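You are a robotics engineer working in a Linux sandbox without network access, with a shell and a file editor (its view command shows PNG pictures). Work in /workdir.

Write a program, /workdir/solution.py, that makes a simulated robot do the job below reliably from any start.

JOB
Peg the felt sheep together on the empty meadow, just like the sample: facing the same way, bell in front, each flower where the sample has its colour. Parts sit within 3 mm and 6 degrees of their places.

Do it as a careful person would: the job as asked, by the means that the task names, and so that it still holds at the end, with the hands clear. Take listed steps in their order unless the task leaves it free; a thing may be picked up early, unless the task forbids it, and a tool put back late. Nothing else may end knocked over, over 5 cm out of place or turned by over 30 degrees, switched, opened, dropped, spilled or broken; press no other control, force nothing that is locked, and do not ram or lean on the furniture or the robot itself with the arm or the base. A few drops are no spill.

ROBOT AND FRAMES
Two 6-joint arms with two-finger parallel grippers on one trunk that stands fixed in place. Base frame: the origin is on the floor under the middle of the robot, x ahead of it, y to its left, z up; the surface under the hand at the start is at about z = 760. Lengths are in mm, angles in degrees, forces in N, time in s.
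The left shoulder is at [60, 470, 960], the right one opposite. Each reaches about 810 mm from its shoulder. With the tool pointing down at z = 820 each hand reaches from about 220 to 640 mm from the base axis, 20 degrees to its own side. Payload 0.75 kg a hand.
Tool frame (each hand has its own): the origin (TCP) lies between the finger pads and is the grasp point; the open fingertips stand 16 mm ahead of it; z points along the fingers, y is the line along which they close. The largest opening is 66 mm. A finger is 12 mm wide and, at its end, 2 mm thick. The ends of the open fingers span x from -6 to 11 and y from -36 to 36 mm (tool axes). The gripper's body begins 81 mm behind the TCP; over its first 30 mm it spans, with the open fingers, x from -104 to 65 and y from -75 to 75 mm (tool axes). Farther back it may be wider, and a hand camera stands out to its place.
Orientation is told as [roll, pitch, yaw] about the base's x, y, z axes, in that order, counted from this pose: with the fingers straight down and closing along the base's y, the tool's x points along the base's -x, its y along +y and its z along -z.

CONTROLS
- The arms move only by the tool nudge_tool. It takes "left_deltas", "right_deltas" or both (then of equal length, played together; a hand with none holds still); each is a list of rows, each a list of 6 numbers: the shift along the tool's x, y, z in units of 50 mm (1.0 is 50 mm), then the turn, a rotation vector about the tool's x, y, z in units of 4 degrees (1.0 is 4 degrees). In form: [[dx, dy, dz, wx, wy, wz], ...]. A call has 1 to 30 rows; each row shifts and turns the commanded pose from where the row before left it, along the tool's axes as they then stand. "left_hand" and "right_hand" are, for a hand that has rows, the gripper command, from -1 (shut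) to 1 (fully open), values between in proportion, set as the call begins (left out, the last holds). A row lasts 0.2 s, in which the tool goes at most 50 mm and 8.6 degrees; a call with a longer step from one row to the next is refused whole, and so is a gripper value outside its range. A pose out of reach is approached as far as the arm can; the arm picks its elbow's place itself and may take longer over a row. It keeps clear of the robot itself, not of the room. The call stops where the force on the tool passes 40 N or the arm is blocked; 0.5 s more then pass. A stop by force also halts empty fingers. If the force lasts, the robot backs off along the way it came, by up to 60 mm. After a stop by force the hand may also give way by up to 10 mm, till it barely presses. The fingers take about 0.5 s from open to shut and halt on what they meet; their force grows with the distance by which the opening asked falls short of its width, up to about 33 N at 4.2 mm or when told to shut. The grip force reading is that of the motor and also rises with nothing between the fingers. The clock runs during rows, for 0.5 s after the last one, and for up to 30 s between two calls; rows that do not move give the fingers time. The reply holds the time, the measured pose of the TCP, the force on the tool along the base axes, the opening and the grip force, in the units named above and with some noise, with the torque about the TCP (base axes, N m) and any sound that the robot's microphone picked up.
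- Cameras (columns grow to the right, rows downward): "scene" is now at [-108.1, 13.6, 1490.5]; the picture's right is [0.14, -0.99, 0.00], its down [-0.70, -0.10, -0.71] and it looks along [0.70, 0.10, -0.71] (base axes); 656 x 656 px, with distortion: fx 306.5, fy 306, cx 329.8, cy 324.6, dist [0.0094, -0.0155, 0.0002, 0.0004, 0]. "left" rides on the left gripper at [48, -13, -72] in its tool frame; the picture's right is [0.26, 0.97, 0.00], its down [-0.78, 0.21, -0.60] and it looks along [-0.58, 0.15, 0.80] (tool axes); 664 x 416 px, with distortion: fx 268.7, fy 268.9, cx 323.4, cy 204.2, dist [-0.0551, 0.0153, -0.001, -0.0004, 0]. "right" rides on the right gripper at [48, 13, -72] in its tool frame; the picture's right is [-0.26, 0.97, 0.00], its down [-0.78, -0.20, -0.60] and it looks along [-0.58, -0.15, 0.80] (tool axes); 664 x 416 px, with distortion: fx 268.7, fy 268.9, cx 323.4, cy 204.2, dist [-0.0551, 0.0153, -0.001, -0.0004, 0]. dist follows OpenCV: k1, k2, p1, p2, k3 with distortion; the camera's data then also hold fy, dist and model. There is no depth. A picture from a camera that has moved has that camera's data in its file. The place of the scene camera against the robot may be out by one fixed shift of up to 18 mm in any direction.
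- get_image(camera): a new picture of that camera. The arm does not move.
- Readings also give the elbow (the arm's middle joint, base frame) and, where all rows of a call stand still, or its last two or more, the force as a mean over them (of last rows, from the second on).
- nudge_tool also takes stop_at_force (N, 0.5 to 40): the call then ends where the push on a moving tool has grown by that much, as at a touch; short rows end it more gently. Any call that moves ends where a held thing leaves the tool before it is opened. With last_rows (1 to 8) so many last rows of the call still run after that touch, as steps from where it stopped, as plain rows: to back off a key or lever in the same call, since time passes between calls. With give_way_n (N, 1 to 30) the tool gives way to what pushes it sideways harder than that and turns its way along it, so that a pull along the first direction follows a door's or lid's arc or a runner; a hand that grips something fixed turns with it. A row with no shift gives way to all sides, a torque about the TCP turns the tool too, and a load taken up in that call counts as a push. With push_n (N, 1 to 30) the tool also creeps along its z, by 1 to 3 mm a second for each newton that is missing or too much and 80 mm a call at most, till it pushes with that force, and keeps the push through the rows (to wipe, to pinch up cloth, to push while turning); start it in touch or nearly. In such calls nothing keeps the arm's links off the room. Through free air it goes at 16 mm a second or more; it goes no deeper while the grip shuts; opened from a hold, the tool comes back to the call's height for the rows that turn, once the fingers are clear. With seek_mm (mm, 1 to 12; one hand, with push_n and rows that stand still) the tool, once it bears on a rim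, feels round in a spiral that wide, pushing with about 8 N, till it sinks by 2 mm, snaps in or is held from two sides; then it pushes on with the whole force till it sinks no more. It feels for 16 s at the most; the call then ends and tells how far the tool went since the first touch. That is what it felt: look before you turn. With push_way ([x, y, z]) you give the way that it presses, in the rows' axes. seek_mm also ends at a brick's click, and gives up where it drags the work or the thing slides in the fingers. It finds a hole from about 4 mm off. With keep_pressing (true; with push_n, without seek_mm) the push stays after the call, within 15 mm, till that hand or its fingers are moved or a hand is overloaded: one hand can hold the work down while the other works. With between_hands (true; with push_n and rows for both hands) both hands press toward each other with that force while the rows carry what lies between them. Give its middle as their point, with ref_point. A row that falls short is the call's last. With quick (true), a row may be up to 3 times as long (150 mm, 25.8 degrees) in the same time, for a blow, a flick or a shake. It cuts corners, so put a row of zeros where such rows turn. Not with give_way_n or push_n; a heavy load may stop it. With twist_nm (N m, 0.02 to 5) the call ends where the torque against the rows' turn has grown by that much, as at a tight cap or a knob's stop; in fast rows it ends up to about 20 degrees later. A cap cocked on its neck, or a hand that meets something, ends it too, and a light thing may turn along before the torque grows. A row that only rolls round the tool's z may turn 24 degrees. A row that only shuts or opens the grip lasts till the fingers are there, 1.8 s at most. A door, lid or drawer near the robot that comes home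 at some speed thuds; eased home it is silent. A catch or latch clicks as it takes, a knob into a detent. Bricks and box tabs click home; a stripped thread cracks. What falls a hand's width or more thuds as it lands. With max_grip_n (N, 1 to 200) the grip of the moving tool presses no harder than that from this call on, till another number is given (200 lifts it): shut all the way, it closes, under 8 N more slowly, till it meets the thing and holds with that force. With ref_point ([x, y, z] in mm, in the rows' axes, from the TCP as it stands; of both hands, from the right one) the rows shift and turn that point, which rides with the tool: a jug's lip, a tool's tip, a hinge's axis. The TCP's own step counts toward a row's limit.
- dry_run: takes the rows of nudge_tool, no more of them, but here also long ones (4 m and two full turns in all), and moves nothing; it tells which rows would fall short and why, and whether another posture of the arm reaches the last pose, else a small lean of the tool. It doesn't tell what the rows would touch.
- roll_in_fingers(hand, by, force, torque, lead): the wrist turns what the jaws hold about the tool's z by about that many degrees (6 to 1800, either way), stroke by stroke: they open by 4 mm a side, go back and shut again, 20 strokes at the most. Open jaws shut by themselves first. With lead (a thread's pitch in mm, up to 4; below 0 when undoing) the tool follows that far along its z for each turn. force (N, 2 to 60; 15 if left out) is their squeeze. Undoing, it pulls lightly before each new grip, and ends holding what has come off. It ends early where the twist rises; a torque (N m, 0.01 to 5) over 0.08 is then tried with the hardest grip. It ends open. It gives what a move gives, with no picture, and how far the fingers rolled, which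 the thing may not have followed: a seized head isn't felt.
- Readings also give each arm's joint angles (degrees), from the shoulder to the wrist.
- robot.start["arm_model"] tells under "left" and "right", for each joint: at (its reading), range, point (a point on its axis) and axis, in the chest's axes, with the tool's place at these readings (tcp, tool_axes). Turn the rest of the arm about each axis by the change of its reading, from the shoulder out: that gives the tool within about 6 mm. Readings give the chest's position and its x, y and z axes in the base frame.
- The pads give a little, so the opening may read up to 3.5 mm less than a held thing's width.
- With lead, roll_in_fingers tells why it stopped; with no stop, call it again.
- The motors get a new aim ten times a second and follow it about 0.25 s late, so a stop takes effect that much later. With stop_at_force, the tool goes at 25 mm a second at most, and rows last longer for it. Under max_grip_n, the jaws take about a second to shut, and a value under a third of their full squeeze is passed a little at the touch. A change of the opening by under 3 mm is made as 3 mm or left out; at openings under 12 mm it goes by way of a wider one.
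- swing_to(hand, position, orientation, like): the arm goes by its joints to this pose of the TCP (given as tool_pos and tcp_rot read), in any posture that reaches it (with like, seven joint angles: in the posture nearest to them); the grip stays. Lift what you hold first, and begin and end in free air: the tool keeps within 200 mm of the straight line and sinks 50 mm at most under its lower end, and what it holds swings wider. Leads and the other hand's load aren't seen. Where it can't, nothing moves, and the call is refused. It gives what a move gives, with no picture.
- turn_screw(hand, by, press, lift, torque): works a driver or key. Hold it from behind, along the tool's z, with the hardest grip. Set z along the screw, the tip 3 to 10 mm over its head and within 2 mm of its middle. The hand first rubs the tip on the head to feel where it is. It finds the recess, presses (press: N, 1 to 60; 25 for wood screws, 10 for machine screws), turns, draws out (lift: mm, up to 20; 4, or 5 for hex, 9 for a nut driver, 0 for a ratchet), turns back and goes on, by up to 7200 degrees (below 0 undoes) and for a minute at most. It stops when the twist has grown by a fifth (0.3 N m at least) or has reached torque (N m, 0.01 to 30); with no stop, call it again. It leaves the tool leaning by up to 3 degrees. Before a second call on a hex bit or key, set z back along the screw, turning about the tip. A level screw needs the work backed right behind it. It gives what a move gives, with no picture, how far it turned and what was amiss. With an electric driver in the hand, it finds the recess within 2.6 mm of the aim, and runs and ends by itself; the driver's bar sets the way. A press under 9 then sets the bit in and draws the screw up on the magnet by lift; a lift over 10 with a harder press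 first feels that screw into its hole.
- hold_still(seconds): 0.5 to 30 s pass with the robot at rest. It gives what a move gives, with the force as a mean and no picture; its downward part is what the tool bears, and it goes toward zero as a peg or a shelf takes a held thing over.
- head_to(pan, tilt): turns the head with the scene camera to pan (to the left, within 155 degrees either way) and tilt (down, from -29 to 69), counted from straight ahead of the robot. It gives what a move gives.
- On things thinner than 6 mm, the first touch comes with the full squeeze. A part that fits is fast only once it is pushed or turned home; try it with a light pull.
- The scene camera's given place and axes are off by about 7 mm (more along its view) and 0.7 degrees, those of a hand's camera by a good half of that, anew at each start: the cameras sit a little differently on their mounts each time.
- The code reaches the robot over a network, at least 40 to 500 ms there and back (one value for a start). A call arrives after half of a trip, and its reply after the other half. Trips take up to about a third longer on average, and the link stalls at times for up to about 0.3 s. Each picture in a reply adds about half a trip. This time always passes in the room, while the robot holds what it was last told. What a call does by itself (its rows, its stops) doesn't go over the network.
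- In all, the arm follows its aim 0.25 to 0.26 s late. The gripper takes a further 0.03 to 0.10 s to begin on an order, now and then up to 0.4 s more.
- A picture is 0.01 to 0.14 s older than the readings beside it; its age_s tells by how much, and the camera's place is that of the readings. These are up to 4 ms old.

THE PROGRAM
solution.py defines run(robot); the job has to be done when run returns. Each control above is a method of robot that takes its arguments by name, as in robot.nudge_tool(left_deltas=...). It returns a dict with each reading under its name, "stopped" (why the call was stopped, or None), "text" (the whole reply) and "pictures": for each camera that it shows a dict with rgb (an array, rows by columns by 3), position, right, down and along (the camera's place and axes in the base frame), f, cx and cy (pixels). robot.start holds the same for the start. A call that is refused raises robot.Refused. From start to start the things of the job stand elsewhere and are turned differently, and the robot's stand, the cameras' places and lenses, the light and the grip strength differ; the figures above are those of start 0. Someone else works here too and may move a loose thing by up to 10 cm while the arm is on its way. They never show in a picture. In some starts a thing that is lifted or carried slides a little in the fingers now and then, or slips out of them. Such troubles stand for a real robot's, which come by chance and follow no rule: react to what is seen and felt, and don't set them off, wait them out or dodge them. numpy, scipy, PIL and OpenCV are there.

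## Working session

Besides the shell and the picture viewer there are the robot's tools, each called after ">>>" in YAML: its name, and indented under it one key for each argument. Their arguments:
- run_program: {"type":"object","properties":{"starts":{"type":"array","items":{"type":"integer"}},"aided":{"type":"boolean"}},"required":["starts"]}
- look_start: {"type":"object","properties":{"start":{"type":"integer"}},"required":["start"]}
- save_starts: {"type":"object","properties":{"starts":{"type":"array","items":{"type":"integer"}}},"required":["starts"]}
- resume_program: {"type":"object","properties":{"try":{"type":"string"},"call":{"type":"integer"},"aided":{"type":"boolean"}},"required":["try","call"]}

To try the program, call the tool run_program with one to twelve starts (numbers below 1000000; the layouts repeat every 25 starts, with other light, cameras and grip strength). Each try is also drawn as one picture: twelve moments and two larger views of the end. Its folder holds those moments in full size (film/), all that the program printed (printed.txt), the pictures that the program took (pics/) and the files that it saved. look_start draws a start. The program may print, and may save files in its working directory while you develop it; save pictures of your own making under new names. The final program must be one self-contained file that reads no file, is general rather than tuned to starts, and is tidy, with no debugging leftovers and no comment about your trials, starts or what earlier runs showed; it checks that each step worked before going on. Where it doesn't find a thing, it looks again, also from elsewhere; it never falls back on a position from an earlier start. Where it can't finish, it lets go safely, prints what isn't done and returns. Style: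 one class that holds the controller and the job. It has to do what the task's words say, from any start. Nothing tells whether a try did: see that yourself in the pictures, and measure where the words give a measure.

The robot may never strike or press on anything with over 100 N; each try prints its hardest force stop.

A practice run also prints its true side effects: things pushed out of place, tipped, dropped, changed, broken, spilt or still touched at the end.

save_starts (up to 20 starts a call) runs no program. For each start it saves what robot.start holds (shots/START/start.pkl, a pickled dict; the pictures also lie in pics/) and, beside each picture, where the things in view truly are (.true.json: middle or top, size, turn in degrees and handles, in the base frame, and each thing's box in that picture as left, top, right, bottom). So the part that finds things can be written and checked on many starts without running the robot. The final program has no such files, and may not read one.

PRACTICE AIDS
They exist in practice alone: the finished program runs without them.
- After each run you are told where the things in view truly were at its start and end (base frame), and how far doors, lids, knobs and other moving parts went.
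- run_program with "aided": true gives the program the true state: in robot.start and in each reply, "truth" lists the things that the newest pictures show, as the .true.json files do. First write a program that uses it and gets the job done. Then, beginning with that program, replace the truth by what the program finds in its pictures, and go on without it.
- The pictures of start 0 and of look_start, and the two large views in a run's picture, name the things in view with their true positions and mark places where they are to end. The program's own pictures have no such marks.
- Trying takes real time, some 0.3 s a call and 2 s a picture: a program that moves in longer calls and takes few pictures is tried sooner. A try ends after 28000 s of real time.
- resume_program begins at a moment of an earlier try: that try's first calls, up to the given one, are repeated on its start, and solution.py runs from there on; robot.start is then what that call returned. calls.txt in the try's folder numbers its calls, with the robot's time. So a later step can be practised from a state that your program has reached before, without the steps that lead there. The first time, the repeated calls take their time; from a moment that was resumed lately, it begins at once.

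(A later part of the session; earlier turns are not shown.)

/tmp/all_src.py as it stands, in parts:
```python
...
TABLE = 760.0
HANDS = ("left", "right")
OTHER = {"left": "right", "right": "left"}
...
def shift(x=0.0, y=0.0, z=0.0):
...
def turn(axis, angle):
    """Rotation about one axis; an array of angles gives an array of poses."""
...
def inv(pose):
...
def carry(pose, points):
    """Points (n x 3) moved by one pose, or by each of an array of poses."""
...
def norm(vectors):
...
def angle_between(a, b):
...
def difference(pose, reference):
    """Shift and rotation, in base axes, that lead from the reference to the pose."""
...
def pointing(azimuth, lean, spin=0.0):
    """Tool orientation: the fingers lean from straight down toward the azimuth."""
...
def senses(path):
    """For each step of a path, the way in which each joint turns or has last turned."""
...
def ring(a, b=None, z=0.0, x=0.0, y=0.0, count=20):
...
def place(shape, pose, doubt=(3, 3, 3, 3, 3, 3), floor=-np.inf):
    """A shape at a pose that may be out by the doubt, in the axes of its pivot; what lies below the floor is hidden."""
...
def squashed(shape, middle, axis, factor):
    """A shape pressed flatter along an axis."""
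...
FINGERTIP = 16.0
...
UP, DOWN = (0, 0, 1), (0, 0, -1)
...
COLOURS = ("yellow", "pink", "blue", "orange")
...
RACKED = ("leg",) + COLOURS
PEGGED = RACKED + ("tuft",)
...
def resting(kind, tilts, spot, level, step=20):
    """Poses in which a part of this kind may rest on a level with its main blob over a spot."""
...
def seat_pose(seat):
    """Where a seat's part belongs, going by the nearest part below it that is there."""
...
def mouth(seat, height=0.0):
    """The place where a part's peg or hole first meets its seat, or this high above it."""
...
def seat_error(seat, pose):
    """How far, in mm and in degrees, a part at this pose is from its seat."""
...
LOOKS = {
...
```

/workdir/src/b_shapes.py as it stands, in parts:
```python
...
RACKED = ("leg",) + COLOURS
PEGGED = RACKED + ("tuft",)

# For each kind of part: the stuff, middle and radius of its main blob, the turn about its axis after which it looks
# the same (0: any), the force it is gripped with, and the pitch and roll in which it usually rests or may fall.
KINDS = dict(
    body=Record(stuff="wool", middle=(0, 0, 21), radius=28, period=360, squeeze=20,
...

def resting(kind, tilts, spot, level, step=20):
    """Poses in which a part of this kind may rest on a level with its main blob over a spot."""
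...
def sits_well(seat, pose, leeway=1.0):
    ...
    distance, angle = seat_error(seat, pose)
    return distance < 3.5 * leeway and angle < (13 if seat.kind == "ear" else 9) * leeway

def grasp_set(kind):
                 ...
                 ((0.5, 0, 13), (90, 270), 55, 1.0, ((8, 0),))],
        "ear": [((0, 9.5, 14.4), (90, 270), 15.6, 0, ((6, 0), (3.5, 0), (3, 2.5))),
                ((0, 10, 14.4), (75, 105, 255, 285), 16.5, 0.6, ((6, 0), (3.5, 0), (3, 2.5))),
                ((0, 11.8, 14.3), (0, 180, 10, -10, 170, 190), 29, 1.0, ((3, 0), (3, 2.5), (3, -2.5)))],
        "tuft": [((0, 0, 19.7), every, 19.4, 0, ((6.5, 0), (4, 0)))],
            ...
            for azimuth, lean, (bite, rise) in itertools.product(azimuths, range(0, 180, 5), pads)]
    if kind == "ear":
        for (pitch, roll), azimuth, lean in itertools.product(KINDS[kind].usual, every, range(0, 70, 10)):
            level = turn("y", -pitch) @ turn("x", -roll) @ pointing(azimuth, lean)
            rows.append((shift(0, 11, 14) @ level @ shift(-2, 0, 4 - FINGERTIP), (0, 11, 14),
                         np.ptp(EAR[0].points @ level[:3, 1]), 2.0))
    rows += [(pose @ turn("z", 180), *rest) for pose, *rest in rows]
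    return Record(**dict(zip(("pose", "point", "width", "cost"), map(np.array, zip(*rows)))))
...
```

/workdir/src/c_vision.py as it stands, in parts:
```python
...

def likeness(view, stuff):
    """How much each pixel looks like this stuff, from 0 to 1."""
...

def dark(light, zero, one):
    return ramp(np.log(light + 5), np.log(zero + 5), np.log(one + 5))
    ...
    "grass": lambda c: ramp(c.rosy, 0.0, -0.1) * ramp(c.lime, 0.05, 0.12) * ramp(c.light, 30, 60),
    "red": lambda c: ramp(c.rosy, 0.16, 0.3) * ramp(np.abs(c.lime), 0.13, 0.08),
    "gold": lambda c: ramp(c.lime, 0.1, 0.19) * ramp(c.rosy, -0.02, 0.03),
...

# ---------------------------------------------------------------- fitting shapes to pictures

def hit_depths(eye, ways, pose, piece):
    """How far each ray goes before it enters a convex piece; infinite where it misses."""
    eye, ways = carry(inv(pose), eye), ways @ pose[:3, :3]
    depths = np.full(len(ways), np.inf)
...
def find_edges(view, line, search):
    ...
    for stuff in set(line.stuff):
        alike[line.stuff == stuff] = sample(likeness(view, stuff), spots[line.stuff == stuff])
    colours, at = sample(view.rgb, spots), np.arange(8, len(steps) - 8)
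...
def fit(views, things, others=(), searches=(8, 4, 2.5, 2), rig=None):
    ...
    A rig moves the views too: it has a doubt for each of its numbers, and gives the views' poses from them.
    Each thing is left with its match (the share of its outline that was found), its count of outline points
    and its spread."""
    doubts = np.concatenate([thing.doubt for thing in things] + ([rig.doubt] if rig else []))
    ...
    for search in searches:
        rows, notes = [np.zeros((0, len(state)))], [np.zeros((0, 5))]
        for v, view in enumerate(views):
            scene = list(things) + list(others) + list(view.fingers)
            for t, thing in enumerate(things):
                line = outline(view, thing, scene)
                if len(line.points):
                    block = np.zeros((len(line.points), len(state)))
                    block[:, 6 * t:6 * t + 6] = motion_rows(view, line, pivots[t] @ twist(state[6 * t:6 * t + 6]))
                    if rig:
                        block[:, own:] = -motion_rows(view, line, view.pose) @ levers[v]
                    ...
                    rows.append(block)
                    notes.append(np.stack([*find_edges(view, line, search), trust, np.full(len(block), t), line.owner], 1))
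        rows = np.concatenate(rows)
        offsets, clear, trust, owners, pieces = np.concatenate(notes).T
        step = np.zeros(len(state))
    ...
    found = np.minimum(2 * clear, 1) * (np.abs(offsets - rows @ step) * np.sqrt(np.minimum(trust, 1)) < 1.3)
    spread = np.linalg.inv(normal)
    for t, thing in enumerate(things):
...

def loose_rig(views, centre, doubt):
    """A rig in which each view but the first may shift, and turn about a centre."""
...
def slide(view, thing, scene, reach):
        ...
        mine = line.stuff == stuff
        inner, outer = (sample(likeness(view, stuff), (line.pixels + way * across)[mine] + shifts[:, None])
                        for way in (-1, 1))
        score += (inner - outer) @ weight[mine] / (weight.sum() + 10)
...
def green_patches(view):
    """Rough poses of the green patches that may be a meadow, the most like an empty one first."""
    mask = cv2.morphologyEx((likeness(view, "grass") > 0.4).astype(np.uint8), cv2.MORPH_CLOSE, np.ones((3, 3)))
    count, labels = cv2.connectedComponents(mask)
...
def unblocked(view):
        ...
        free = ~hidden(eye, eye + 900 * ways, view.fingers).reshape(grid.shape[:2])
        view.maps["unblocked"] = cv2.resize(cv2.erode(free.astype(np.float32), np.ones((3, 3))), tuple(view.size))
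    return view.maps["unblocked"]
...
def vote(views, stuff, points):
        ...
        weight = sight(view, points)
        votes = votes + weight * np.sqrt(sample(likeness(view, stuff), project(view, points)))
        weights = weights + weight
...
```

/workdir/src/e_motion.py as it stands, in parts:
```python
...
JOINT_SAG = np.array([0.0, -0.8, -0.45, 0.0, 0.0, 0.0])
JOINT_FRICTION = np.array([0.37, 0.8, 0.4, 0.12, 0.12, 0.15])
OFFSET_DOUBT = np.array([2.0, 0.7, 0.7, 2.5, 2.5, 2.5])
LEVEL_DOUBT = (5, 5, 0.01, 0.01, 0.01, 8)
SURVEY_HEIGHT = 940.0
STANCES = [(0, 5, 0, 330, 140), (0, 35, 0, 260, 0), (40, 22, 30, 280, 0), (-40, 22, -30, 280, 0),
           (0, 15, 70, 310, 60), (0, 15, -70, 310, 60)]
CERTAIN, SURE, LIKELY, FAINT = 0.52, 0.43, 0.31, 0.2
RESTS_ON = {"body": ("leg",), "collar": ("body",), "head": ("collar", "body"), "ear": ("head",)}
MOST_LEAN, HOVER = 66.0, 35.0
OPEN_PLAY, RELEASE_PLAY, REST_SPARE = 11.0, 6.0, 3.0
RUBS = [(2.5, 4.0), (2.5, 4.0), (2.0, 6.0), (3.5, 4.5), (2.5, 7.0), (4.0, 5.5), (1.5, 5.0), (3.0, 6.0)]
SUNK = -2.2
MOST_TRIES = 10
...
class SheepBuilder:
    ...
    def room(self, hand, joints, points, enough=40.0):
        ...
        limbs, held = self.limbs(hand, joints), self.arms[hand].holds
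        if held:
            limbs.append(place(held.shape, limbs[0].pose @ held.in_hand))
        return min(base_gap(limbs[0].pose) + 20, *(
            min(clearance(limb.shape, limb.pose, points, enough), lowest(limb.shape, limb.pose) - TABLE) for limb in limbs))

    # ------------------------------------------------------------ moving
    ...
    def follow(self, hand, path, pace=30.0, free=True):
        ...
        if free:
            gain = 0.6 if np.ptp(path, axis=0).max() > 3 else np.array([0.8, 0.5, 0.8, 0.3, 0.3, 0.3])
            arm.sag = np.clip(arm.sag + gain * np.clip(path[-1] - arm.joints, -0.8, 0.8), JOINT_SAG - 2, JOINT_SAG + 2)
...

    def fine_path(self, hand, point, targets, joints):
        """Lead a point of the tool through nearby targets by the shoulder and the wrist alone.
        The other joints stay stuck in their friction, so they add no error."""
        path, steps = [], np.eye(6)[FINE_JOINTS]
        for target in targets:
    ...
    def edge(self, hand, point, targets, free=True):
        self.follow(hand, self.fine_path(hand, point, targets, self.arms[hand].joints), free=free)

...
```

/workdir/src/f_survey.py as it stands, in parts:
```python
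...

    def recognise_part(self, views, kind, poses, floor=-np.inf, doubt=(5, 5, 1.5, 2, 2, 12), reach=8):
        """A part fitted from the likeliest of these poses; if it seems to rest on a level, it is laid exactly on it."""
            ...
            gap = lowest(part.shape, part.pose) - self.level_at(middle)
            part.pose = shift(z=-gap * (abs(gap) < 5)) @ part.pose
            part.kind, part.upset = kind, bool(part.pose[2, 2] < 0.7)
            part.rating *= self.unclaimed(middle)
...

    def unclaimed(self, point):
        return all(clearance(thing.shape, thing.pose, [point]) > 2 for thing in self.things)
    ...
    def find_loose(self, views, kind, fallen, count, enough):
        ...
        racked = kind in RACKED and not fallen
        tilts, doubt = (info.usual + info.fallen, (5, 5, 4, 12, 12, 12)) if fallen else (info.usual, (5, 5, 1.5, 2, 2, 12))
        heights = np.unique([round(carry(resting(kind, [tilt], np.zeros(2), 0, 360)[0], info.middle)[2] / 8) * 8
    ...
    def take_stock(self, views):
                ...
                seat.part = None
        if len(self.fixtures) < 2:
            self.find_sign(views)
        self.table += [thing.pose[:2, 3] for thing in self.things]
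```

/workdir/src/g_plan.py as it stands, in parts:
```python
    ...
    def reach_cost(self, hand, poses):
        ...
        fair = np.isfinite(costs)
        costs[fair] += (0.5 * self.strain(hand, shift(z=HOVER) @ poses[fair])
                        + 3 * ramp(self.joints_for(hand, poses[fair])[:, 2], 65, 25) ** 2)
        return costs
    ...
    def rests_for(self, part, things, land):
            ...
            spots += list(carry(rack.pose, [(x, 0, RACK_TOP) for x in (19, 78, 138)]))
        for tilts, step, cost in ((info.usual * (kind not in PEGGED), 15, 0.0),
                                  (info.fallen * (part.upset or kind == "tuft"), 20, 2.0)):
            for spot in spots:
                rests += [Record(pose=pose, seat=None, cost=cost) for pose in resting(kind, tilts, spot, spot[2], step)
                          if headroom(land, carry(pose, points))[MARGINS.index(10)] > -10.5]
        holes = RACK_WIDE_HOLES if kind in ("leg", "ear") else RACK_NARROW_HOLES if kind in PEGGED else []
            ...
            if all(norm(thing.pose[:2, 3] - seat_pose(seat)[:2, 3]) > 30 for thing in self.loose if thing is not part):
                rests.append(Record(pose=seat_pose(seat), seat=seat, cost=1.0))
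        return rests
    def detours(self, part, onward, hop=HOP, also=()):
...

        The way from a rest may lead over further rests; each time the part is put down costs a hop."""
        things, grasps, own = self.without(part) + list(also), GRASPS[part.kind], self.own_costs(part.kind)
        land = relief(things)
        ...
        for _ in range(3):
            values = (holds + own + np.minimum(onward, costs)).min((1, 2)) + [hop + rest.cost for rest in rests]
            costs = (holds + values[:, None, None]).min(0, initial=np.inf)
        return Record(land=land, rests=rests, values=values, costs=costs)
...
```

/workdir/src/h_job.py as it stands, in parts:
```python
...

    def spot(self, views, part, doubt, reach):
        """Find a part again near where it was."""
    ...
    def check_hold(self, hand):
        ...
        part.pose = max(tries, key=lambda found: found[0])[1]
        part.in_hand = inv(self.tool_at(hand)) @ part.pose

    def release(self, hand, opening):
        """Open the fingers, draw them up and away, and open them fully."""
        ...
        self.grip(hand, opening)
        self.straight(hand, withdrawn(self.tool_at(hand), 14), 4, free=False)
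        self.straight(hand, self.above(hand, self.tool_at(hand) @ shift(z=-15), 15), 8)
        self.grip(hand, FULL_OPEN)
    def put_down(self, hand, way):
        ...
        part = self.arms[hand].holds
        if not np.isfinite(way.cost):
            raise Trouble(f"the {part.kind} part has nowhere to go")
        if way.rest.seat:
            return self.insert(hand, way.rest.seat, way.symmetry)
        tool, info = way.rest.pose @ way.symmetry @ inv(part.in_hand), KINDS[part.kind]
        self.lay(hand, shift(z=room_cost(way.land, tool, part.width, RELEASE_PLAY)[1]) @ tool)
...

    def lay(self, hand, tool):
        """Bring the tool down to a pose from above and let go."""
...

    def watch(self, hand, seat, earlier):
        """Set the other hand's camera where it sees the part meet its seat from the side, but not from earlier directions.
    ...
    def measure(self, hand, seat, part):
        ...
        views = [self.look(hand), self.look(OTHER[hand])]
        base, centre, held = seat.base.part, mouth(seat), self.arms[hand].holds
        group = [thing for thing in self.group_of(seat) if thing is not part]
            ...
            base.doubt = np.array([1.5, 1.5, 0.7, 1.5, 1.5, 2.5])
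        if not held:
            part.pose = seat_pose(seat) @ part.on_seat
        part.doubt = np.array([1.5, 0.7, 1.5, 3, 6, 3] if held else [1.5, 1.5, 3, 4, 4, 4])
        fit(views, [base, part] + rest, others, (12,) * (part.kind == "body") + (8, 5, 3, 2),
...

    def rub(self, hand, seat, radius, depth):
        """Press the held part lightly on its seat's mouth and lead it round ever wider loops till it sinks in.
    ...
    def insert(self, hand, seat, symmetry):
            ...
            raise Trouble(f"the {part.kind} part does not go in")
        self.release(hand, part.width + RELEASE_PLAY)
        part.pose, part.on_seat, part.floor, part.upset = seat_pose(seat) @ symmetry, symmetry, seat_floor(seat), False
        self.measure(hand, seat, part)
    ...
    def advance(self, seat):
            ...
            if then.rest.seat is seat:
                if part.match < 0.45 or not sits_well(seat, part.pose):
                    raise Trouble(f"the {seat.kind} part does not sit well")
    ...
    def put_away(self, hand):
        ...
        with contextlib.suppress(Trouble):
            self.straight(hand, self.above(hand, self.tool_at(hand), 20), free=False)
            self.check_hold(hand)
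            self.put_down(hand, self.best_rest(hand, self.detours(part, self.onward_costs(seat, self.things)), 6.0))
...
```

```bash
cd /workdir; cat > dev/st4.py <<'EOF'
import re,glob,sys,numpy as np,collections
np.set_printoptions(precision=1,suppress=True,linewidth=160)
R=collections.defaultdict(list)
for f in sorted(glob.glob(f'/workdir/runs/{sys.argv[1]}*/notes.txt')):
    L=open(f).read().split('\n')
    for i,l in enumerate(L):
        if ' pick ' in l: k=l.split()[3];k='flower' if k in('yellow','pink','blue','orange') else k;w=float(l.split(' w ')[1].split()[0])
        if ' grip ' in l and L[i+1].startswith('  hold'):
            g=l.split('grip')[1].split();h=np.array(L[i+1].split('[')[1].split(']')[0].split(),float)
            R[k].append([float(g[0])-w,float(L[i+1].split()[-1])-w,float(g[1]),*h])
for k,a in R.items():
    a=np.array(a);print(k,len(a),'open-w',np.percentile(a[:,0],[0,10,50,90,100]),'later',np.percentile(a[:,1],[0,50,100]),'force',np.percentile(a[:,2],[0,50,100]),'hold med',np.median(a[:,3:],0),'max',np.abs(a[:,3:]).max(0))
EOF
python3 dev/st4.py 023; cat dev/dry.py dev/pl.py
```

```text
leg 34 open-w [-1.5 -1.4 -1.2 -1.1 -1. ] later [-1.5 -1.3 -1.1] force [17.5 18.6 20. ] hold med [ 0.   0.   0.  -0.1 -1.5 -0.3] max [1.4 0.5 1.7 1.6 6.5 1.1]
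flower 38 open-w [-6.8 -5.8 -5.3 -3.7 -3.1] later [-8.6 -6.  -5.4] force [2.8 4.  9.9] hold med [-0.2  0.   0.9  0.   0.2 -0.1] max [2.1 1.  1.6 2.3 6.8 2.6]
body 10 open-w [-0.4 -0.3 -0.2 -0.2  0.3] later [-0.4 -0.2  0.3] force [17.5 18.  18.8] hold med [0.3 0.1 0.2 0.2 0.  0.1] max [1.  0.3 1.4 1.8 1.1 2.7]
tuft 11 open-w [-1.  -0.9 -0.7 -0.5 -0.5] later [-1.  -0.7 -0.5] force [4.3 6.7 8.1] hold med [ 0.2  0.   0.   0.  -0.2 -0.1] max [1.2 0.2 0.5 1.6 4.6 0.5]
collar 13 open-w [-1.5 -1.2 -0.9 -0.8 -0.8] later [-1.5 -0.9 -0.8] force [5.3 6.8 8.8] hold med [-0.3  0.1  0.1 -0.4  0.  -0.1] max [1.1 0.2 0.7 1.9 1.9 1.9]
head 12 open-w [-2.  -1.6 -1.2 -0.9 -0.9] later [-2.  -1.2 -0.9] force [12.1 12.9 15.9] hold med [ 0.   0.   0.1  0.2 -0.2 -0.1] max [1.1 0.2 0.5 1.7 1.1 0.7]
ear 24 open-w [-10.8  -6.6  -0.8  -0.5  -0.1] later [-10.8  -0.8  -0.1] force [ 5.   7.5 20.4] hold med [-0.2 -0.1  0.1  0.   0.   0. ] max [ 2.5  0.5  2.8 10.  32.8 11.8]
import sys,pickle,json,os,numpy as np
DD=f'/tmp/dry/{int(sys.argv[1]):02d}_{sys.argv[2]}';os.makedirs(DD,exist_ok=True);os.chdir(DD)
exec(compile(open('/workdir/solution.py').read(),'/workdir/solution.py','exec'))
def kind_of(n): return n.split()[0] if 'flower' in n else 'meadow' if 'meadow' in n else n.split()[-1]
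class Dry:
    Refused=RuntimeError
    def __init__(s,n):
        s.start=pickle.load(open(f'/workdir/shots/{n}/start.pkl','rb')); s.start['truth']=json.load(open(f'/workdir/shots/{n}/pics/000_scene.true.json'))['things']
        s.r=dict(s.start,stopped=None,text=''); s.p={h:read_pose(s.start,h) for h in HANDS}; s.n=0;s.k=0;s.rows=0;s.width=20
        s.arm={h:arm_geometry(s.start,h) for h in HANDS};s.q={h:inverse(s.arm[h],s.p[h]) for h in HANDS}
    def nudge_tool(s,**kw):
        s.n+=1;s.r['t']+=.5
        for h in HANDS:
            for row in kw.get(h+'_deltas',[]):
                d=np.array(row)*[50,50,50,4,4,4]; assert norm(d[:3])<=50 and norm(d[3:])<=8.6; s.p[h]=s.p[h]@twist(d);s.rows+=1;s.r['t']+=.2
                c=inverse(s.arm[h],s.p[h])-JOINT_SAG;assert np.isfinite(c).all();s.q[h]=np.clip(s.q[h],c-JOINT_FRICTION,c+JOINT_FRICTION)
            P=forward(s.arm[h],s.q[h])[2];s.r[h+'_joint angles']=np.insert(s.q[h],2,0)
            if h+'_hand' in kw: s.r[h+'_gripper_width']=33*(1+kw[h+'_hand']) or s.width
            s.r[h+'_tool_pos']=P[:3,3]; s.r[h+'_tcp_rot']=Rotation.from_matrix((P@turn('y',180))[:3,:3]).as_euler('xyz',degrees=True)
        return dict(s.r)
    def head_to(s,**k): return dict(s.r)
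    def get_image(s,camera): s.k+=1; p=dict(s.start['pictures'][camera]);p['rgb']=p['rgb']*0+128; return {'pictures':{camera:p}}
d=Dry(int(sys.argv[1]))
def begin(b):
    for h in HANDS: b.park(h)
    for t in d.start['truth']:
        kind=kind_of(t['name']);P=shift(t['centre'][0],t['centre'][1],760 if kind=='ear' else t['foot_top_z'][0])@turn('z',t['yaw'])
        if kind=='ear': P=P@turn('z',-6.6)@shift(0,-15.5,0.6)@turn('x',-28.4)@turn('y',-12.6)
        if kind=='meadow': b.ground.part=place(MEADOW,P);continue
        th=place(SHAPES[kind],P,floor=776 if kind in RACKED else -np.inf);th.kind=kind;th.upset=False;b.loose.append(th)
    b.find_rack();b.stages=sheep_seats(b.ground,COLOURS,int(sys.argv[2]));b.seats=sum(b.stages,[]);b.table=[t.pose[:2,3] for t in b.things]
SheepBuilder.begin=begin;SheepBuilder.take_stock=lambda b,v:None
LIKELY=-1
_fit=fit
def fit(views,things,others=(),searches=(2,),rig=None):
    _fit(views,things,others,searches[-1:],rig)
    for t in things: t.match=1
def rp(b,views,kind,poses,*a,**k): t=place(SHAPES[kind],b.lastrest.pose);t.kind=kind;t.rating=1;t.upset=t.pose[2,2]<.7;return t
SheepBuilder.recognise_part=rp
hook('put_down',before=lambda b,h,r:setattr(b,'lastrest',r.rest))
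hook('pick',before=lambda b,w:setattr(d,'width',w.width))
def search(view,thing,poses,reach,scene=()): return [Record(pose=p,score=0) for p in poses]
def rate(*a): return .5
Logged.save=lambda s:None
keep=snap=lambda *a:None
SheepBuilder.overview=lambda *a:[]
run(d); _print('calls',d.n,'rows',d.rows,'pics',d.k)
exec(open('/workdir/dev/lib.py').read())
def kind_of(n): return n.split()[0] if 'flower' in n else 'meadow' if 'meadow' in n else n.split()[-1]
def from_truth(n):
    b=SheepBuilder(Record(start=start_of(n)))
    for t in truth_of(n):
        kind=kind_of(t['name'])
        if kind not in KINDS and kind!='meadow': continue
        P=shift(t['centre'][0],t['centre'][1],760 if kind=='ear' else t['foot_top_z'][0])@turn('z',t['yaw'])
        if kind=='ear': P=P@turn('z',-6.6)@shift(0,-15.5,0.6)@turn('x',-28.4)@turn('y',-12.6);P=shift(z=760-lowest(EAR,P))@P
        if kind=='meadow': b.ground.part=place(MEADOW,P);continue
        th=place(SHAPES[kind],P,floor=776 if kind in RACKED else -np.inf);th.kind=kind;th.upset=False;b.loose.append(th)
    b.find_rack();b.stages=sheep_seats(b.ground,COLOURS,0);b.seats=sum(b.stages,[]);b.table=[t.pose[:2,3] for t in b.things]
    return b
def lean(P): return angle_between(P[:3,2],np.array(DOWN))
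def fill(b,seat,part): b.loose.remove(part);part.pose=seat_pose(seat);seat.part=part
def plan_all(n):
    b=from_truth(n);b.seats=[];out=[f'{n:2d}']
    for st in b.stages: b.seats+=b.order_of(st,b.seats)
    for seat in b.seats:
        if not any(p.kind==seat.kind for p in b.loose): out.append('NO '+seat.kind);seat.part=stand_in(seat);continue
        on=b.onward_costs(seat,b.things);txt=''
        for _ in range(4):
            seat.tries+=1;w=b.choose_way(seat,on);part=w.part
            txt+=f'{w.hand[0].upper()}{lean(part.pose@w.pose):.0f}:{w.cost:.1f}'
            if not np.isfinite(w.cost): break
            arm=b.arms[w.hand];arm.holds=part;part.in_hand=inv(w.pose);part.width=w.width;b.loose.remove(part)
            then=b.held_way(w.hand,seat,on,w.detours);arm.holds=None;b.loose.append(part)
            if then.rest.seat is seat: break
            part.pose=then.rest.pose;txt+='^' if then.rest.seat else '~'
        out.append(seat.kind[:2]+' '+txt);fill(b,seat,part)
    print(' | '.join(out),flush=True)
if __name__=='__main__':
    for n in sys.argv[1:]: plan_all(int(n))
```

```bash
cd /workdir; cat > dev/st5.py <<'EOF'
import re,glob,sys,numpy as np,collections
np.set_printoptions(precision=2,suppress=True,linewidth=160)
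R=collections.defaultdict(list)
for f in sorted(glob.glob(f'/workdir/runs/{sys.argv[1]}*/notes.txt')):
    L=open(f).read().split('\n')
    for i,l in enumerate(L):
        if ' pick ' in l and 'spot' in L[i+1]:
            k=l.split()[3];k='flower' if k in('yellow','pink','blue','orange') else k;s=L[i+1].split();R[k].append((float(s[2]),float(s[4])))
for k,a in R.items():
    a=np.array(a);print(k,len(a),'rating',np.sort(a[:,0])[:8],'match',np.sort(a[:,1])[:8])
EOF
python3 dev/st5.py 023; free -m; cat dev/res.py
```

```text
leg 34 rating [0.25 0.25 0.27 0.28 0.34 0.34 0.35 0.36] match [0.48 0.53 0.6  0.6  0.62 0.63 0.63 0.65]
flower 38 rating [0.47 0.49 0.52 0.53 0.58 0.62 0.62 0.63] match [0.69 0.72 0.78 0.87 0.9  0.91 0.91 0.93]
body 10 rating [0.6  0.64 0.65 0.66 0.66 0.68 0.68 0.68] match [0.84 0.87 0.9  0.91 0.91 0.96 0.97 0.98]
tuft 11 rating [0.46 0.47 0.52 0.55 0.55 0.55 0.56 0.6 ] match [0.82 0.86 0.88 0.89 0.92 0.93 0.93 1.  ]
collar 13 rating [0.85 0.87 0.87 0.88 0.89 0.89 0.91 0.91] match [0.93 0.96 0.96 0.96 0.98 1.   1.   1.  ]
head 12 rating [0.55 0.57 0.59 0.64 0.65 0.68 0.68 0.69] match [0.69 0.75 0.78 0.79 0.8  0.85 0.9  0.91]
ear 27 rating [0.25 0.32 0.37 0.4  0.41 0.42 0.48 0.51] match [0.41 0.52 0.54 0.56 0.57 0.66 0.71 0.72]
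               total        used        free      shared  buff/cache   available
Mem:            3984         364        3629          13         222        3619
Swap:              0           0           0
def restore(robot,run,call):
    b=loads(dict(pickle.load(open(f'/workdir/runs/{run}/states.pkl','rb')))[call]);b.robot=R=Logged(robot);R.last={'t':0};b.note(R.nudge_tool(left_deltas=[[0.]*6]));return b
def true(b,word,near=None):
    T=[t for t in b.robot.truth or [] if word in t['name']]
    if near is not None: T=sorted(T,key=lambda t:norm(t['centre']-near))[:1]
    return [(t['centre'],t['yaw'],t['tilt']) for t in T]
def extra(r): return [l for l in r['text'].split('\n') if not l.startswith(('left_','right_','chest','head','t:'))]
```

```bash
cd /workdir; cat > /tmp/ch1.py <<'EOF'
exec(open('dev/ed.py').read())
# ---- shapes
between(B,'# For each kind of part:','def resting(','''

def new_kind(stuff, middle, radius, period, squeeze, fallen, usual=((0, 0),), tipping=()):
    """A kind of part.

    It has a main blob of a stuff, looks the same after a turn by the period about its axis (0: any turn) and is
    gripped with a force. The tilts are pairs of pitch and roll: in which it may lie after a fall, in which it usually
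    rests, and from which it tips over when it is let go."""
    return Record(stuff=stuff, middle=middle, radius=radius, period=period, squeeze=squeeze,
                  fallen=list(fallen), usual=list(usual), tipping=list(tipping))


KINDS = dict(
    body=new_kind("wool", (0, 0, 21), 28, 360, 20, [(0, 90), (0, -90), (90, 0), (-90, 0), (-155, 0)]),
    **{colour: new_kind(colour, (0, 0, 37), 10, 60, 11, [(0, 78), (180, 0)]) for colour in COLOURS},
    collar=new_kind("red", (0, 0, 5), 14, 360, 8, [(0, 90)]),
    head=new_kind("black", (0, 0, 15), 18, 360, 15,
                  [(0, 90), (0, -90), (0, 180), (-20, 0), (0, 45), (0, -45), (0, 135), (0, -135)]),
    leg=new_kind("black", (0, 0, 32), 6, 0, 20, [(90, 0)]),
    ear=new_kind("black", (0, 10, 13), 9, 360, 9, [(73, 0), (-73, 0), (180, 0)],
                 usual=[(12.6, -28.4), (-12.6, -28.4)], tipping=[(0, -65), (0, -80)]),
    tuft=new_kind("wool", (0, 0, 19.7), 9, 0, 6, [(70, 0)]))


''')
sub(B,'PEGGED = RACKED + ("tuft",)\n\n\n\n','PEGGED = RACKED + ("tuft",)\n\n\n')
sub(B,'''    return distance < 3.5 * leeway and angle < (13 if seat.kind == "ear" else 9) * leeway''','''    most_distance, most_angle = (4.5, 13) if seat.kind == "ear" else (3.5, 9)
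    return distance < most_distance * leeway and angle < most_angle * leeway''')
sub(B,'''        "ear": [((0, 9.5, 14.4), (90, 270), 15.6, 0, ((6, 0), (3.5, 0), (3, 2.5))),
                ((0, 10, 14.4), (75, 105, 255, 285), 16.5, 0.6, ((6, 0), (3.5, 0), (3, 2.5))),
                ((0, 11.8, 14.3), (0, 180, 10, -10, 170, 190), 29, 1.0, ((3, 0), (3, 2.5), (3, -2.5)))],''',
'''        "ear": [((0, 11, 14.4), (90, 270), 15.6, 0, ((6, 0), (4.5, 1), (3.5, 2.5), (3, 0))),
                ((0, 11, 14.4), (77, 103, 257, 283), 16.3, 1.0, ((6, 0), (4.5, 1), (3.5, 2.5))),
                ((0, 11.8, 14.3), (0, 180, 8, -8, 172, 188), 29, 1.5, ((4.5, 0), (3.5, 2.5), (3, 0), (3.5, -2.5)))],''')
between(B,'''    if kind == "ear":
        for (pitch, roll)''','    rows += [(pose @ turn("z", 180)','''    if kind == "ear":
        rows += [(shift(0, 15, 14.1) @ turn("y", side) @ pointing(270, lean) @ shift(z=5 - FINGERTIP), (0, 15, 14.1), 9.9, 1.0)
                 for side in (90, -90) for lean in range(-20, 60, 5)]
''')
# ---- vision memory
between(C,'def likeness(view, stuff):','def dark(','''def stuff_map(view, stuff):
    """How much each pixel looks like this stuff, from 0 to 255."""
    if stuff not in view.maps:
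        red, green, blue = cv2.split(view.rgb)
        total = red + green + blue + 20
        colours = Record(light=(total - 20) / 3, warm=(red - blue) / total, rosy=(red - green) / total,
                         lime=(green - blue) / total)
        view.maps[stuff] = np.round(255 * LOOKS[stuff](colours)).astype(np.uint8)
    return view.maps[stuff]


def likeness(view, stuff, pixels):
    """How much these pixels look like this stuff, from 0 to 1."""
    return sample(stuff_map(view, stuff), pixels) / np.float32(255)


''')
sub(C,'''    "red": lambda''','''    "not grass": lambda c: 1 - LOOKS["grass"](c),
    "red": lambda''')
sub(C,'sample(likeness(view, stuff), spots[line.stuff == stuff])','likeness(view, stuff, spots[line.stuff == stuff])')
sub(C,'''        inner, outer = (sample(likeness(view, stuff), (line.pixels + way * across)[mine] + shifts[:, None])
                        for way in (-1, 1))''','''        inner, outer = (likeness(view, stuff, (line.pixels + way * across)[mine] + shifts[:, None]) for way in (-1, 1))''')
sub(C,'(likeness(view, "grass") > 0.4)','(stuff_map(view, "grass") > 100)')
sub(C,'np.sqrt(sample(likeness(view, stuff), project(view, points)))','np.sqrt(likeness(view, stuff, project(view, points)))')
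sub(C,'cv2.resize(cv2.erode(free.astype(np.float32), np.ones((3, 3))), tuple(view.size))','cv2.resize(cv2.erode(free.astype(np.uint8), np.ones((3, 3))), tuple(view.size))')
sub(C,'''    Each thing is left with its match (the share of its outline that was found), its count of outline points
    and its spread."""''','''    Each thing is left with its count of outline points and its match: the share of them that was found."""''')
between(C,'''    spread = np.linalg.inv(normal)''','def loose_rig','''    for t, thing in enumerate(things):
        thing.count = int(np.sum(owners == t))
        thing.match = float(found[owners == t].sum() / max(thing.count, 1))


''')
sub(C,'np.zeros((0, 5))]','np.zeros((0, 4))]')
sub(C,'np.full(len(block), t), line.owner], 1))','np.full(len(block), t)], 1))')
sub(C,'offsets, clear, trust, owners, pieces =','offsets, clear, trust, owners =')
# ---- motion
sub(E,'JOINT_FRICTION = np.array([0.37,','JOINT_FRICTION = np.array([0.27,')
sub(E,'np.array([0.8, 0.5, 0.8, 0.3, 0.3, 0.3])','np.array([0.5, 0.5, 0.6, 0.3, 0.3, 0.3])')
sub(E,'RUBS = [(2.5, 4.0), (2.5, 4.0), (2.0, 6.0), (3.5, 4.5), (2.5, 7.0), (4.0, 5.5), (1.5, 5.0), (3.0, 6.0)]',
 'PECKS = [(1.0, 5.0), (2.2, 5.0), (2.2, 7.0), (1.0, 6.0), (3.0, 6.0), (1.5, 8.0), (2.2, 6.0), (3.0, 8.0)]')
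sub(E,'''    def fine_path(self''','''    def lift(self, hand, goal, pace=6.0, free=True):
        """Go up to a pose or, where the arm cannot reach it, as high by the shoulder alone."""
        if np.isfinite(self.strain(hand, goal, 2)):
            return self.straight(hand, goal, pace, free)
        arm, here = self.arms[hand], self.tool_at(hand)[:3, 3]
        angle = np.degrees((goal[2, 3] - here[2]) / norm((here - arm.shoulder)[:2]))
        self.follow(hand, np.linspace(arm.joints, arm.joints - [0, angle, 0, 0, 0, 0], 7)[1:], free=free)

    def fine_path(self''')
sub(E,'''    def fine_path(self, hand, point, targets, joints):''','''    def fine_path(self, hand, point, targets):''')
sub(E,'''        path, steps = [], np.eye(6)[FINE_JOINTS]''','''        path, joints, steps = [], self.arms[hand].joints, np.eye(6)[FINE_JOINTS]''')
sub(E,'self.fine_path(hand, point, targets, self.arms[hand].joints), free=free)','self.fine_path(hand, point, targets), free=free)')
# ---- survey
sub(F,'''            part.pose = shift(z=-gap * (abs(gap) < 5)) @ part.pose
''','''            if abs(gap) < 5 and not np.isfinite(floor):
                part.pose = shift(z=-gap) @ part.pose
''')
sub(F,'''    def unclaimed(self, point):''','''    def find_again(self, view, part):
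        """See anew how a loose part lies, for it may lie in another way than was thought; forget it if it is not there."""
        info = KINDS[part.kind]
        middle = carry(part.pose, info.middle)
        self.loose.remove(part)
        best = self.recognise_part([view], part.kind, [part.pose], reach=14)
        if best.rating < CERTAIN or best.match < CLEAR_MATCH:
            tries = [self.recognise_part([view], part.kind, resting(part.kind, [tilt], middle, self.level_at(middle)),
                                         doubt=FALLEN_DOUBT, reach=14) for tilt in info.usual + info.fallen]
            other = max(tries, key=lambda found: found.rating)
            best = other if other.rating > 1.1 * best.rating else best
        if best.rating < LIKELY:
            raise Trouble(f"the {part.kind} part is not where it should be")
        part.pose, part.upset, part.rating = best.pose, best.upset, best.rating
        self.loose.append(part)

    def inspect(self, part):
        """Look at a loose part from near by."""
        middle = carry(part.pose, KINDS[part.kind].middle)
        for hand in sorted(HANDS, key=lambda hand: norm(self.arms[hand].shoulder - middle)):
            self.park(OTHER[hand])
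            pose = self.viewpoint(hand, middle + ring(14, z=3, count=6), 140, lambda back: 4 * np.abs(back[:, 2] - 0.8), [part])
            if pose is not None:
                self.travel(hand, pose)
                return self.find_again(self.look(hand), part)

    def unclaimed(self, point):''')
sub(F,'''(info.usual + info.fallen, (5, 5, 4, 12, 12, 12)) if fallen else (info.usual, (5, 5, 1.5, 2, 2, 12))''','''(info.usual + info.fallen, FALLEN_DOUBT) if fallen else (info.usual, USUAL_DOUBT)''')
sub(F,'floor=-np.inf, doubt=(5, 5, 1.5, 2, 2, 12), reach=8):','floor=-np.inf, doubt=USUAL_DOUBT, reach=8):')
sub(C,'floor=-np.inf, doubt=(5, 5, 1.5, 2, 2, 12), reach=8):','floor=-np.inf, doubt=USUAL_DOUBT, reach=8):')
sub(C,'''# ---------------------------------------------------------------- fitting shapes to pictures
''','''# ---------------------------------------------------------------- fitting shapes to pictures

LEVEL_DOUBT, USUAL_DOUBT, FALLEN_DOUBT = (5, 5, 0.01, 0.01, 0.01, 8), (5, 5, 1.5, 2, 2, 12), (5, 5, 4, 12, 12, 12)

''')
sub(E,'LEVEL_DOUBT = (5, 5, 0.01, 0.01, 0.01, 8)\n','')
sub(E,'CERTAIN, SURE, LIKELY, FAINT = 0.52, 0.43, 0.31, 0.2\n','CERTAIN, SURE, LIKELY, FAINT = 0.52, 0.43, 0.31, 0.2\nCLEAR_MATCH = 0.68\n')
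sub(F,'''        if len(self.fixtures) < 2:
            self.find_sign(views)
''','''        if len(self.fixtures) < 2:
            self.find_sign(views)
        for part in list(self.loose):
            if not np.isfinite(part.floor) and (part.upset or part.rating < (SURE if part.kind in PEGGED else CERTAIN)):
                with contextlib.suppress(Trouble):
                    self.inspect(part)
''')
# ---- plan
sub(G,'''        costs[fair] += (0.5 * self.strain(hand, shift(z=HOVER) @ poses[fair])
                        + 3 * ramp(self.joints_for(hand, poses[fair])[:, 2], 65, 25) ** 2)''','''        elbow = self.joints_for(hand, poses[fair])[:, 2]
        costs[fair] += (0.5 * self.strain(hand, shift(z=HOVER) @ poses[fair])
                        + 3 * ramp(elbow, 65, 25) ** 2 + 3 * ramp(elbow, 40, 25))''')
sub(G,'''        for tilts, step, cost in ((info.usual * (kind not in PEGGED), 15, 0.0),
                                  (info.fallen * (part.upset or kind == "tuft"), 20, 2.0)):
            for spot in spots:
                rests += [Record(pose=pose, seat=None, cost=cost) for pose in resting(kind, tilts, spot, spot[2], step)
''','''        for tilts, step, cost, steady in ((info.usual * (kind not in PEGGED), 15, 0.0, True),
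                                          (info.fallen * (part.upset or kind == "tuft"), 30, 2.0, True),
                                          (info.tipping * part.upset, 30, 9.0, False)):
            for spot in spots:
                rests += [Record(pose=pose, seat=None, cost=cost, steady=steady)
                          for pose in resting(kind, tilts, spot, spot[2], step)
''')
sub(G,'Record(pose=seat_pose(seat), seat=seat, cost=1.0)','Record(pose=seat_pose(seat), seat=seat, cost=1.0, steady=True)')
sub(G,'''        The way from a rest may lead over further rests; each time the part is put down costs a hop."""''','''        The way from a rest may lead over further rests; each time the part is put down costs a hop.
        Where the part tips over, the way on is not known, and the rest's own cost stands for it."""''')
sub(G,'''            values = (holds + own + np.minimum(onward, costs)).min((1, 2)) + [hop + rest.cost for rest in rests]
''','''            values = np.where([rest.steady for rest in rests], (holds + own + np.minimum(onward, costs)).min((1, 2)), hop)
            values += [hop + rest.cost for rest in rests]
''')
# ---- job
between(H,'    def spot(self','    def release(self','''    def spot(self, view, part, doubt, reach):
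        """Find a part again near where it was; tells how well it matches."""
        found = recognise([view], part.shape, [part.pose], self.scene_round(part.pose[:3, 3], part), part.floor, doubt, reach)
        if found.rating < FAINT or found.match < 0.4:
            return 0.0
        part.pose = found.pose
        return found.match

    def pick(self, way):
        """Take a part, looking at it from afar and from near, and lift it clear.

        Tells whether it was taken; it is left if it lies otherwise than the way was planned for."""
        hand, part = way.hand, way.part
        self.last_spot, planned = part.pose[:3, 3], part.pose
        self.travel(hand, self.above(hand, part.pose @ way.pose @ shift(z=-15), HOVER))
        far = self.look(hand)
        match = self.spot(far, part, (5, 5, 1.5, 2, 2, 6), 14)
        if match < CLEAR_MATCH and not np.isfinite(part.floor):
            self.find_again(far, part)
        elif not match:
            raise Trouble(f"the {part.kind} part is not where it should be")
        change = difference(part.pose, planned)
        if norm(change[:3]) > 10 or norm(change[3:]) > 20:
            return False
        self.grip(hand, way.width + OPEN_PLAY)
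        self.straight(hand, withdrawn(part.pose @ way.pose, 14), 8)
        views = [self.look(hand), far]
        if not self.spot(views[0], part, (2, 2, 1.5, 1, 1, 3), 4):
            raise Trouble(f"the {part.kind} part is not seen from near by")
        part.doubt = np.array([2, 2, 2.5, 2, 2, 4])
        fit(views, [part], self.scene_round(part.pose[:3, 3], part), (4, 2.5, 2),
            loose_rig(views, part.pose[:3, 3], (0.7, 0.7, 0.7, 0.15, 0.15, 0.15)))
        self.close_in(hand, part.pose @ way.pose, 2.0 if part.kind in FLAT or part.upset else 0.0)
        self.take(way)
        return True

    def close_in(self, hand, tool, sink):
        """Bring the open fingers down round a part; for a flat one they sink so much deeper, or onto what it lies on."""
        self.straight(hand, withdrawn(tool, 6), 5, within=3)
        self.edge(hand, np.zeros(3), [withdrawn(tool, height)[:3, 3] for height in (3, -sink)], free=False)
        for _ in range(3):
            miss = (self.tool_at(hand) - tool)[:3, 3]
            if norm(miss[:2]) < 1.8 and -3 - sink < miss[2] < 1.5 - sink / 2:
                break
            self.edge(hand, np.zeros(3), [withdrawn(tool, -sink)[:3, 3]], free=miss[2] < 4)

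    def take(self, way):
        """Shut the fingers on a part, lift it clear and see that it is held well."""
        hand, part, arm = way.hand, way.part, self.arms[way.hand]
        tool, soft = self.tool_at(hand), part.kind in COLOURS
        self.grip(hand, 0, max_grip_n=KINDS[part.kind].squeeze)
        if not (0.3 * way.width if soft else way.width - 3.5) < arm.opening < way.width + 3:
            self.release(hand, way.width + OPEN_PLAY)
            raise Trouble(f"the fingers missed the {part.kind} part")
        self.loose.remove(part)
        in_hand = inv(tool) @ part.pose
        part.in_hand = shift(y=-carry(in_hand, way.point)[1]) @ in_hand
        part.pivot = inv(part.in_hand) @ shift(*carry(part.in_hand, way.point))
        part.width, part.floor, arm.holds = way.width, -np.inf, part
        if soft:
            part.shape = squashed(part.shape, way.point, way.pose[:3, 1], arm.opening / way.width)
        self.lift(hand, shift(z=14) @ tool, 4, free=False)
        self.lift(hand, self.above(hand, self.tool_at(hand), 16), 8)
        self.check_hold(hand, [self.look(hand)])

    def check_hold(self, hand, views):
        """See how the part sits in the fingers, which may have turned it."""
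        part = self.arms[hand].holds
        scene, tries = self.scene_round(part.pose[:3, 3]), []
        for angle in (0, -18, 18):
            trial = place(part.shape, part.pose @ part.pivot @ turn("y", angle) @ inv(part.pivot), (1, 0.5, 1, 4, 8, 4))
            trial.pivot = part.pivot
            fit(views, [trial], scene, (8, 5, 3, 2))
            tries.append((rate(views, trial, scene) * (0.85 * (trial.count > 40) if angle else 1), trial.pose))
        part.pose = max(tries, key=lambda found: found[0])[1]
        part.in_hand = inv(self.tool_at(hand)) @ part.pose

''')
sub(B,'PEGGED = RACKED + ("tuft",)\n','PEGGED = RACKED + ("tuft",)\nFLAT = ("ear", "collar")\n')
sub(H,'''        self.straight(hand, withdrawn(self.tool_at(hand), 14), 4, free=False)
        self.straight(hand, self.above(hand, self.tool_at(hand) @ shift(z=-15), 15), 8)''','''        self.lift(hand, withdrawn(self.tool_at(hand), 14), 4, free=False)
        self.lift(hand, self.above(hand, self.tool_at(hand) @ shift(z=-15), 15), 8)''')
between(H,'        tool, info = way.rest.pose @ way.symmetry','    def lay(self','''        tool = way.rest.pose @ way.symmetry @ inv(part.in_hand)
        self.lay(hand, shift(z=room_cost(way.land, tool, part.width, RELEASE_PLAY)[1]) @ tool)
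        part.pose = way.rest.pose
        self.find_again(self.look(hand), part)

''')
between(H,'    def watch(self','        base, centre, held = seat','''    def watch(self, hand, seat, earlier=None):
        """Set the other hand's camera where it sees the part meet its seat from the side, across an earlier view."""
        other, side, tip = OTHER[hand], self.tool_at(hand)[:3, 1], carry(self.arms[hand].holds.pose, seat.tip)

        def penalty(back):
            apart = 90 - np.abs(angle_between(back, earlier.pose[:3, 3] - tip) - 90) if earlier else 90
            return 1 - np.abs(back @ side) + 3 * np.abs(back[:, 2] - 0.4) + 5 * ramp(apart, 65, 15)

        sights = np.r_[mouth(seat) + ring(7, z=1, count=6), tip + ring(7, z=4, count=6), [tip + [0, 0, 12]]]
        pose = self.viewpoint(other, sights, 140, penalty, [seat.base.part])
        if pose is not None:
            self.travel(other, pose)

    def measure(self, hand, seat, part, earlier=()):
        """Fit the work, and then a seat's base and the part at it, to new pictures of both hands and to earlier ones."""
        views = [self.look(hand), self.look(OTHER[hand]), *earlier]
''')
sub(H,'''        if not held:
            part.pose = seat_pose(seat) @ part.on_seat
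        part.doubt''','''        if held:
            self.check_hold(hand, views)
        else:
            part.pose = seat_pose(seat) @ part.on_seat
        part.doubt''')
sub(H,'''            part.in_hand = inv(self.tool_at(hand)) @ part.pose
        return views
''','''            part.in_hand = inv(self.tool_at(hand)) @ part.pose
''')
between(H,'    def rub(self','        self.release(hand, part.width + RELEASE_PLAY)\n        part.pose, part.on_seat','''    def press(self, hand, seat, radius, depth):
        """Lower the held part's peg or hole to this depth in its seat, and there lead it once round a small loop."""
        arm = self.arms[hand]
        height = self.tip_offset(hand, seat)[2]
        heights = np.linspace(height, -depth, int(abs(height + depth) / 2.5) + 2)[1:]
        targets = mouth(seat) + np.r_[np.outer(heights, UP), ring(radius, z=-depth, count=5), [[0, 0, -depth]] * 2]
        path = self.fine_path(hand, carry(arm.holds.in_hand, seat.tip), targets)
        ways = senses(np.vstack([arm.joints, path]))
        ways[:, 1] = 1
        self.drive(hand, np.vstack([path + arm.sag + ways * JOINT_FRICTION, path[-1] + arm.sag]))

    def sink(self, hand, seat, radius, depth, goal):
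        """Press the held part lightly on its seat, and on down to the goal as long as it is seen to go in straight.

        Tells whether it is in."""
        part = self.arms[hand].holds
        self.edge(hand, carry(part.in_hand, seat.tip), [mouth(seat, 2)])
        for extra in (0, 2, 4, 6):
            self.press(hand, seat, radius, depth)
            self.measure(hand, seat, part)
            offset = self.tip_offset(hand, seat)
            if -offset[2] < SUNK or norm(offset[:2]) > 3.5 or seat_error(seat, part.pose)[1] > 14:
                return False
            if -offset[2] > max(0.8 * goal - 0.5, 3.5):
                return True
            radius, depth = 1.2, min(goal + extra, 9) if -offset[2] < 4 else goal + extra
        return -offset[2] > 0.55 * goal

    def insert(self, hand, seat, symmetry):
        """Bring the held part over a seat, sight it from two sides, press it in, let go and see where it is."""
        part = self.arms[hand].holds

        def tool(height):
            return shift(z=height) @ seat_pose(seat) @ symmetry @ inv(part.in_hand)

        self.last_spot = np.r_[mouth(seat)[:2], TABLE]
        self.travel(hand, self.above(hand, tool(seat.depth), 25))
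        self.straight(hand, tool(seat.depth + 10))
        self.watch(hand, seat)
        self.measure(hand, seat, part)
        for radius, depth in PECKS:
            self.straight(hand, tool(seat.depth + 5.5), 3, within=3)
            earlier = self.look(OTHER[hand])
            self.watch(hand, seat, earlier)
            self.measure(hand, seat, part, [earlier])
            cost, short = room_cost(relief(self.things), tool(0), part.width, RELEASE_PLAY, seat.depth - seat.peck + 1)
            if not np.isfinite(cost + self.strain(hand, tool(0), 4)):
                raise Trouble(f"the {part.kind} part sits badly in the fingers")
            if seat_error(seat, part.pose)[1] > 4 or norm(self.tip_offset(hand, seat)[:2]) > 4:
                self.straight(hand, tool(seat.depth + 5.5), 3, within=3)
            if self.sink(hand, seat, radius, depth, seat.depth - (short or -1)):
                break
            self.lift(hand, shift(z=6 - min(self.tip_offset(hand, seat)[2], 0)) @ self.tool_at(hand), 3, free=False)
        else:
            raise Trouble(f"the {part.kind} part does not go in")
''')
sub(E,'SUNK = -2.2','SUNK = 2.2')
sub(H,'if part.match < 0.45 or not sits_well(seat, part.pose):','if not sits_well(seat, part.pose):')
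sub(H,'''        if not np.isfinite(way.cost):
            raise Trouble(f"no {seat.kind} part is in reach")''','''        if not np.isfinite(way.cost):
            seat.tries += 2
            raise Trouble(f"no {seat.kind} part is in reach")''')
sub(H,'''            self.straight(hand, self.above(hand, self.tool_at(hand), 20), free=False)
            self.check_hold(hand)''','''            self.lift(hand, self.above(hand, self.tool_at(hand), 20), free=False)
            self.check_hold(hand, [self.look(hand)])''')
EOF
python3 /tmp/ch1.py && cat src/*.py > /tmp/x.py && python3 -m pyflakes /tmp/x.py 2>&1 | head; python3 -c "import ast;ast.parse(open('/tmp/x.py').read())"
```

```text
python3.13: No module named pyflakes
```

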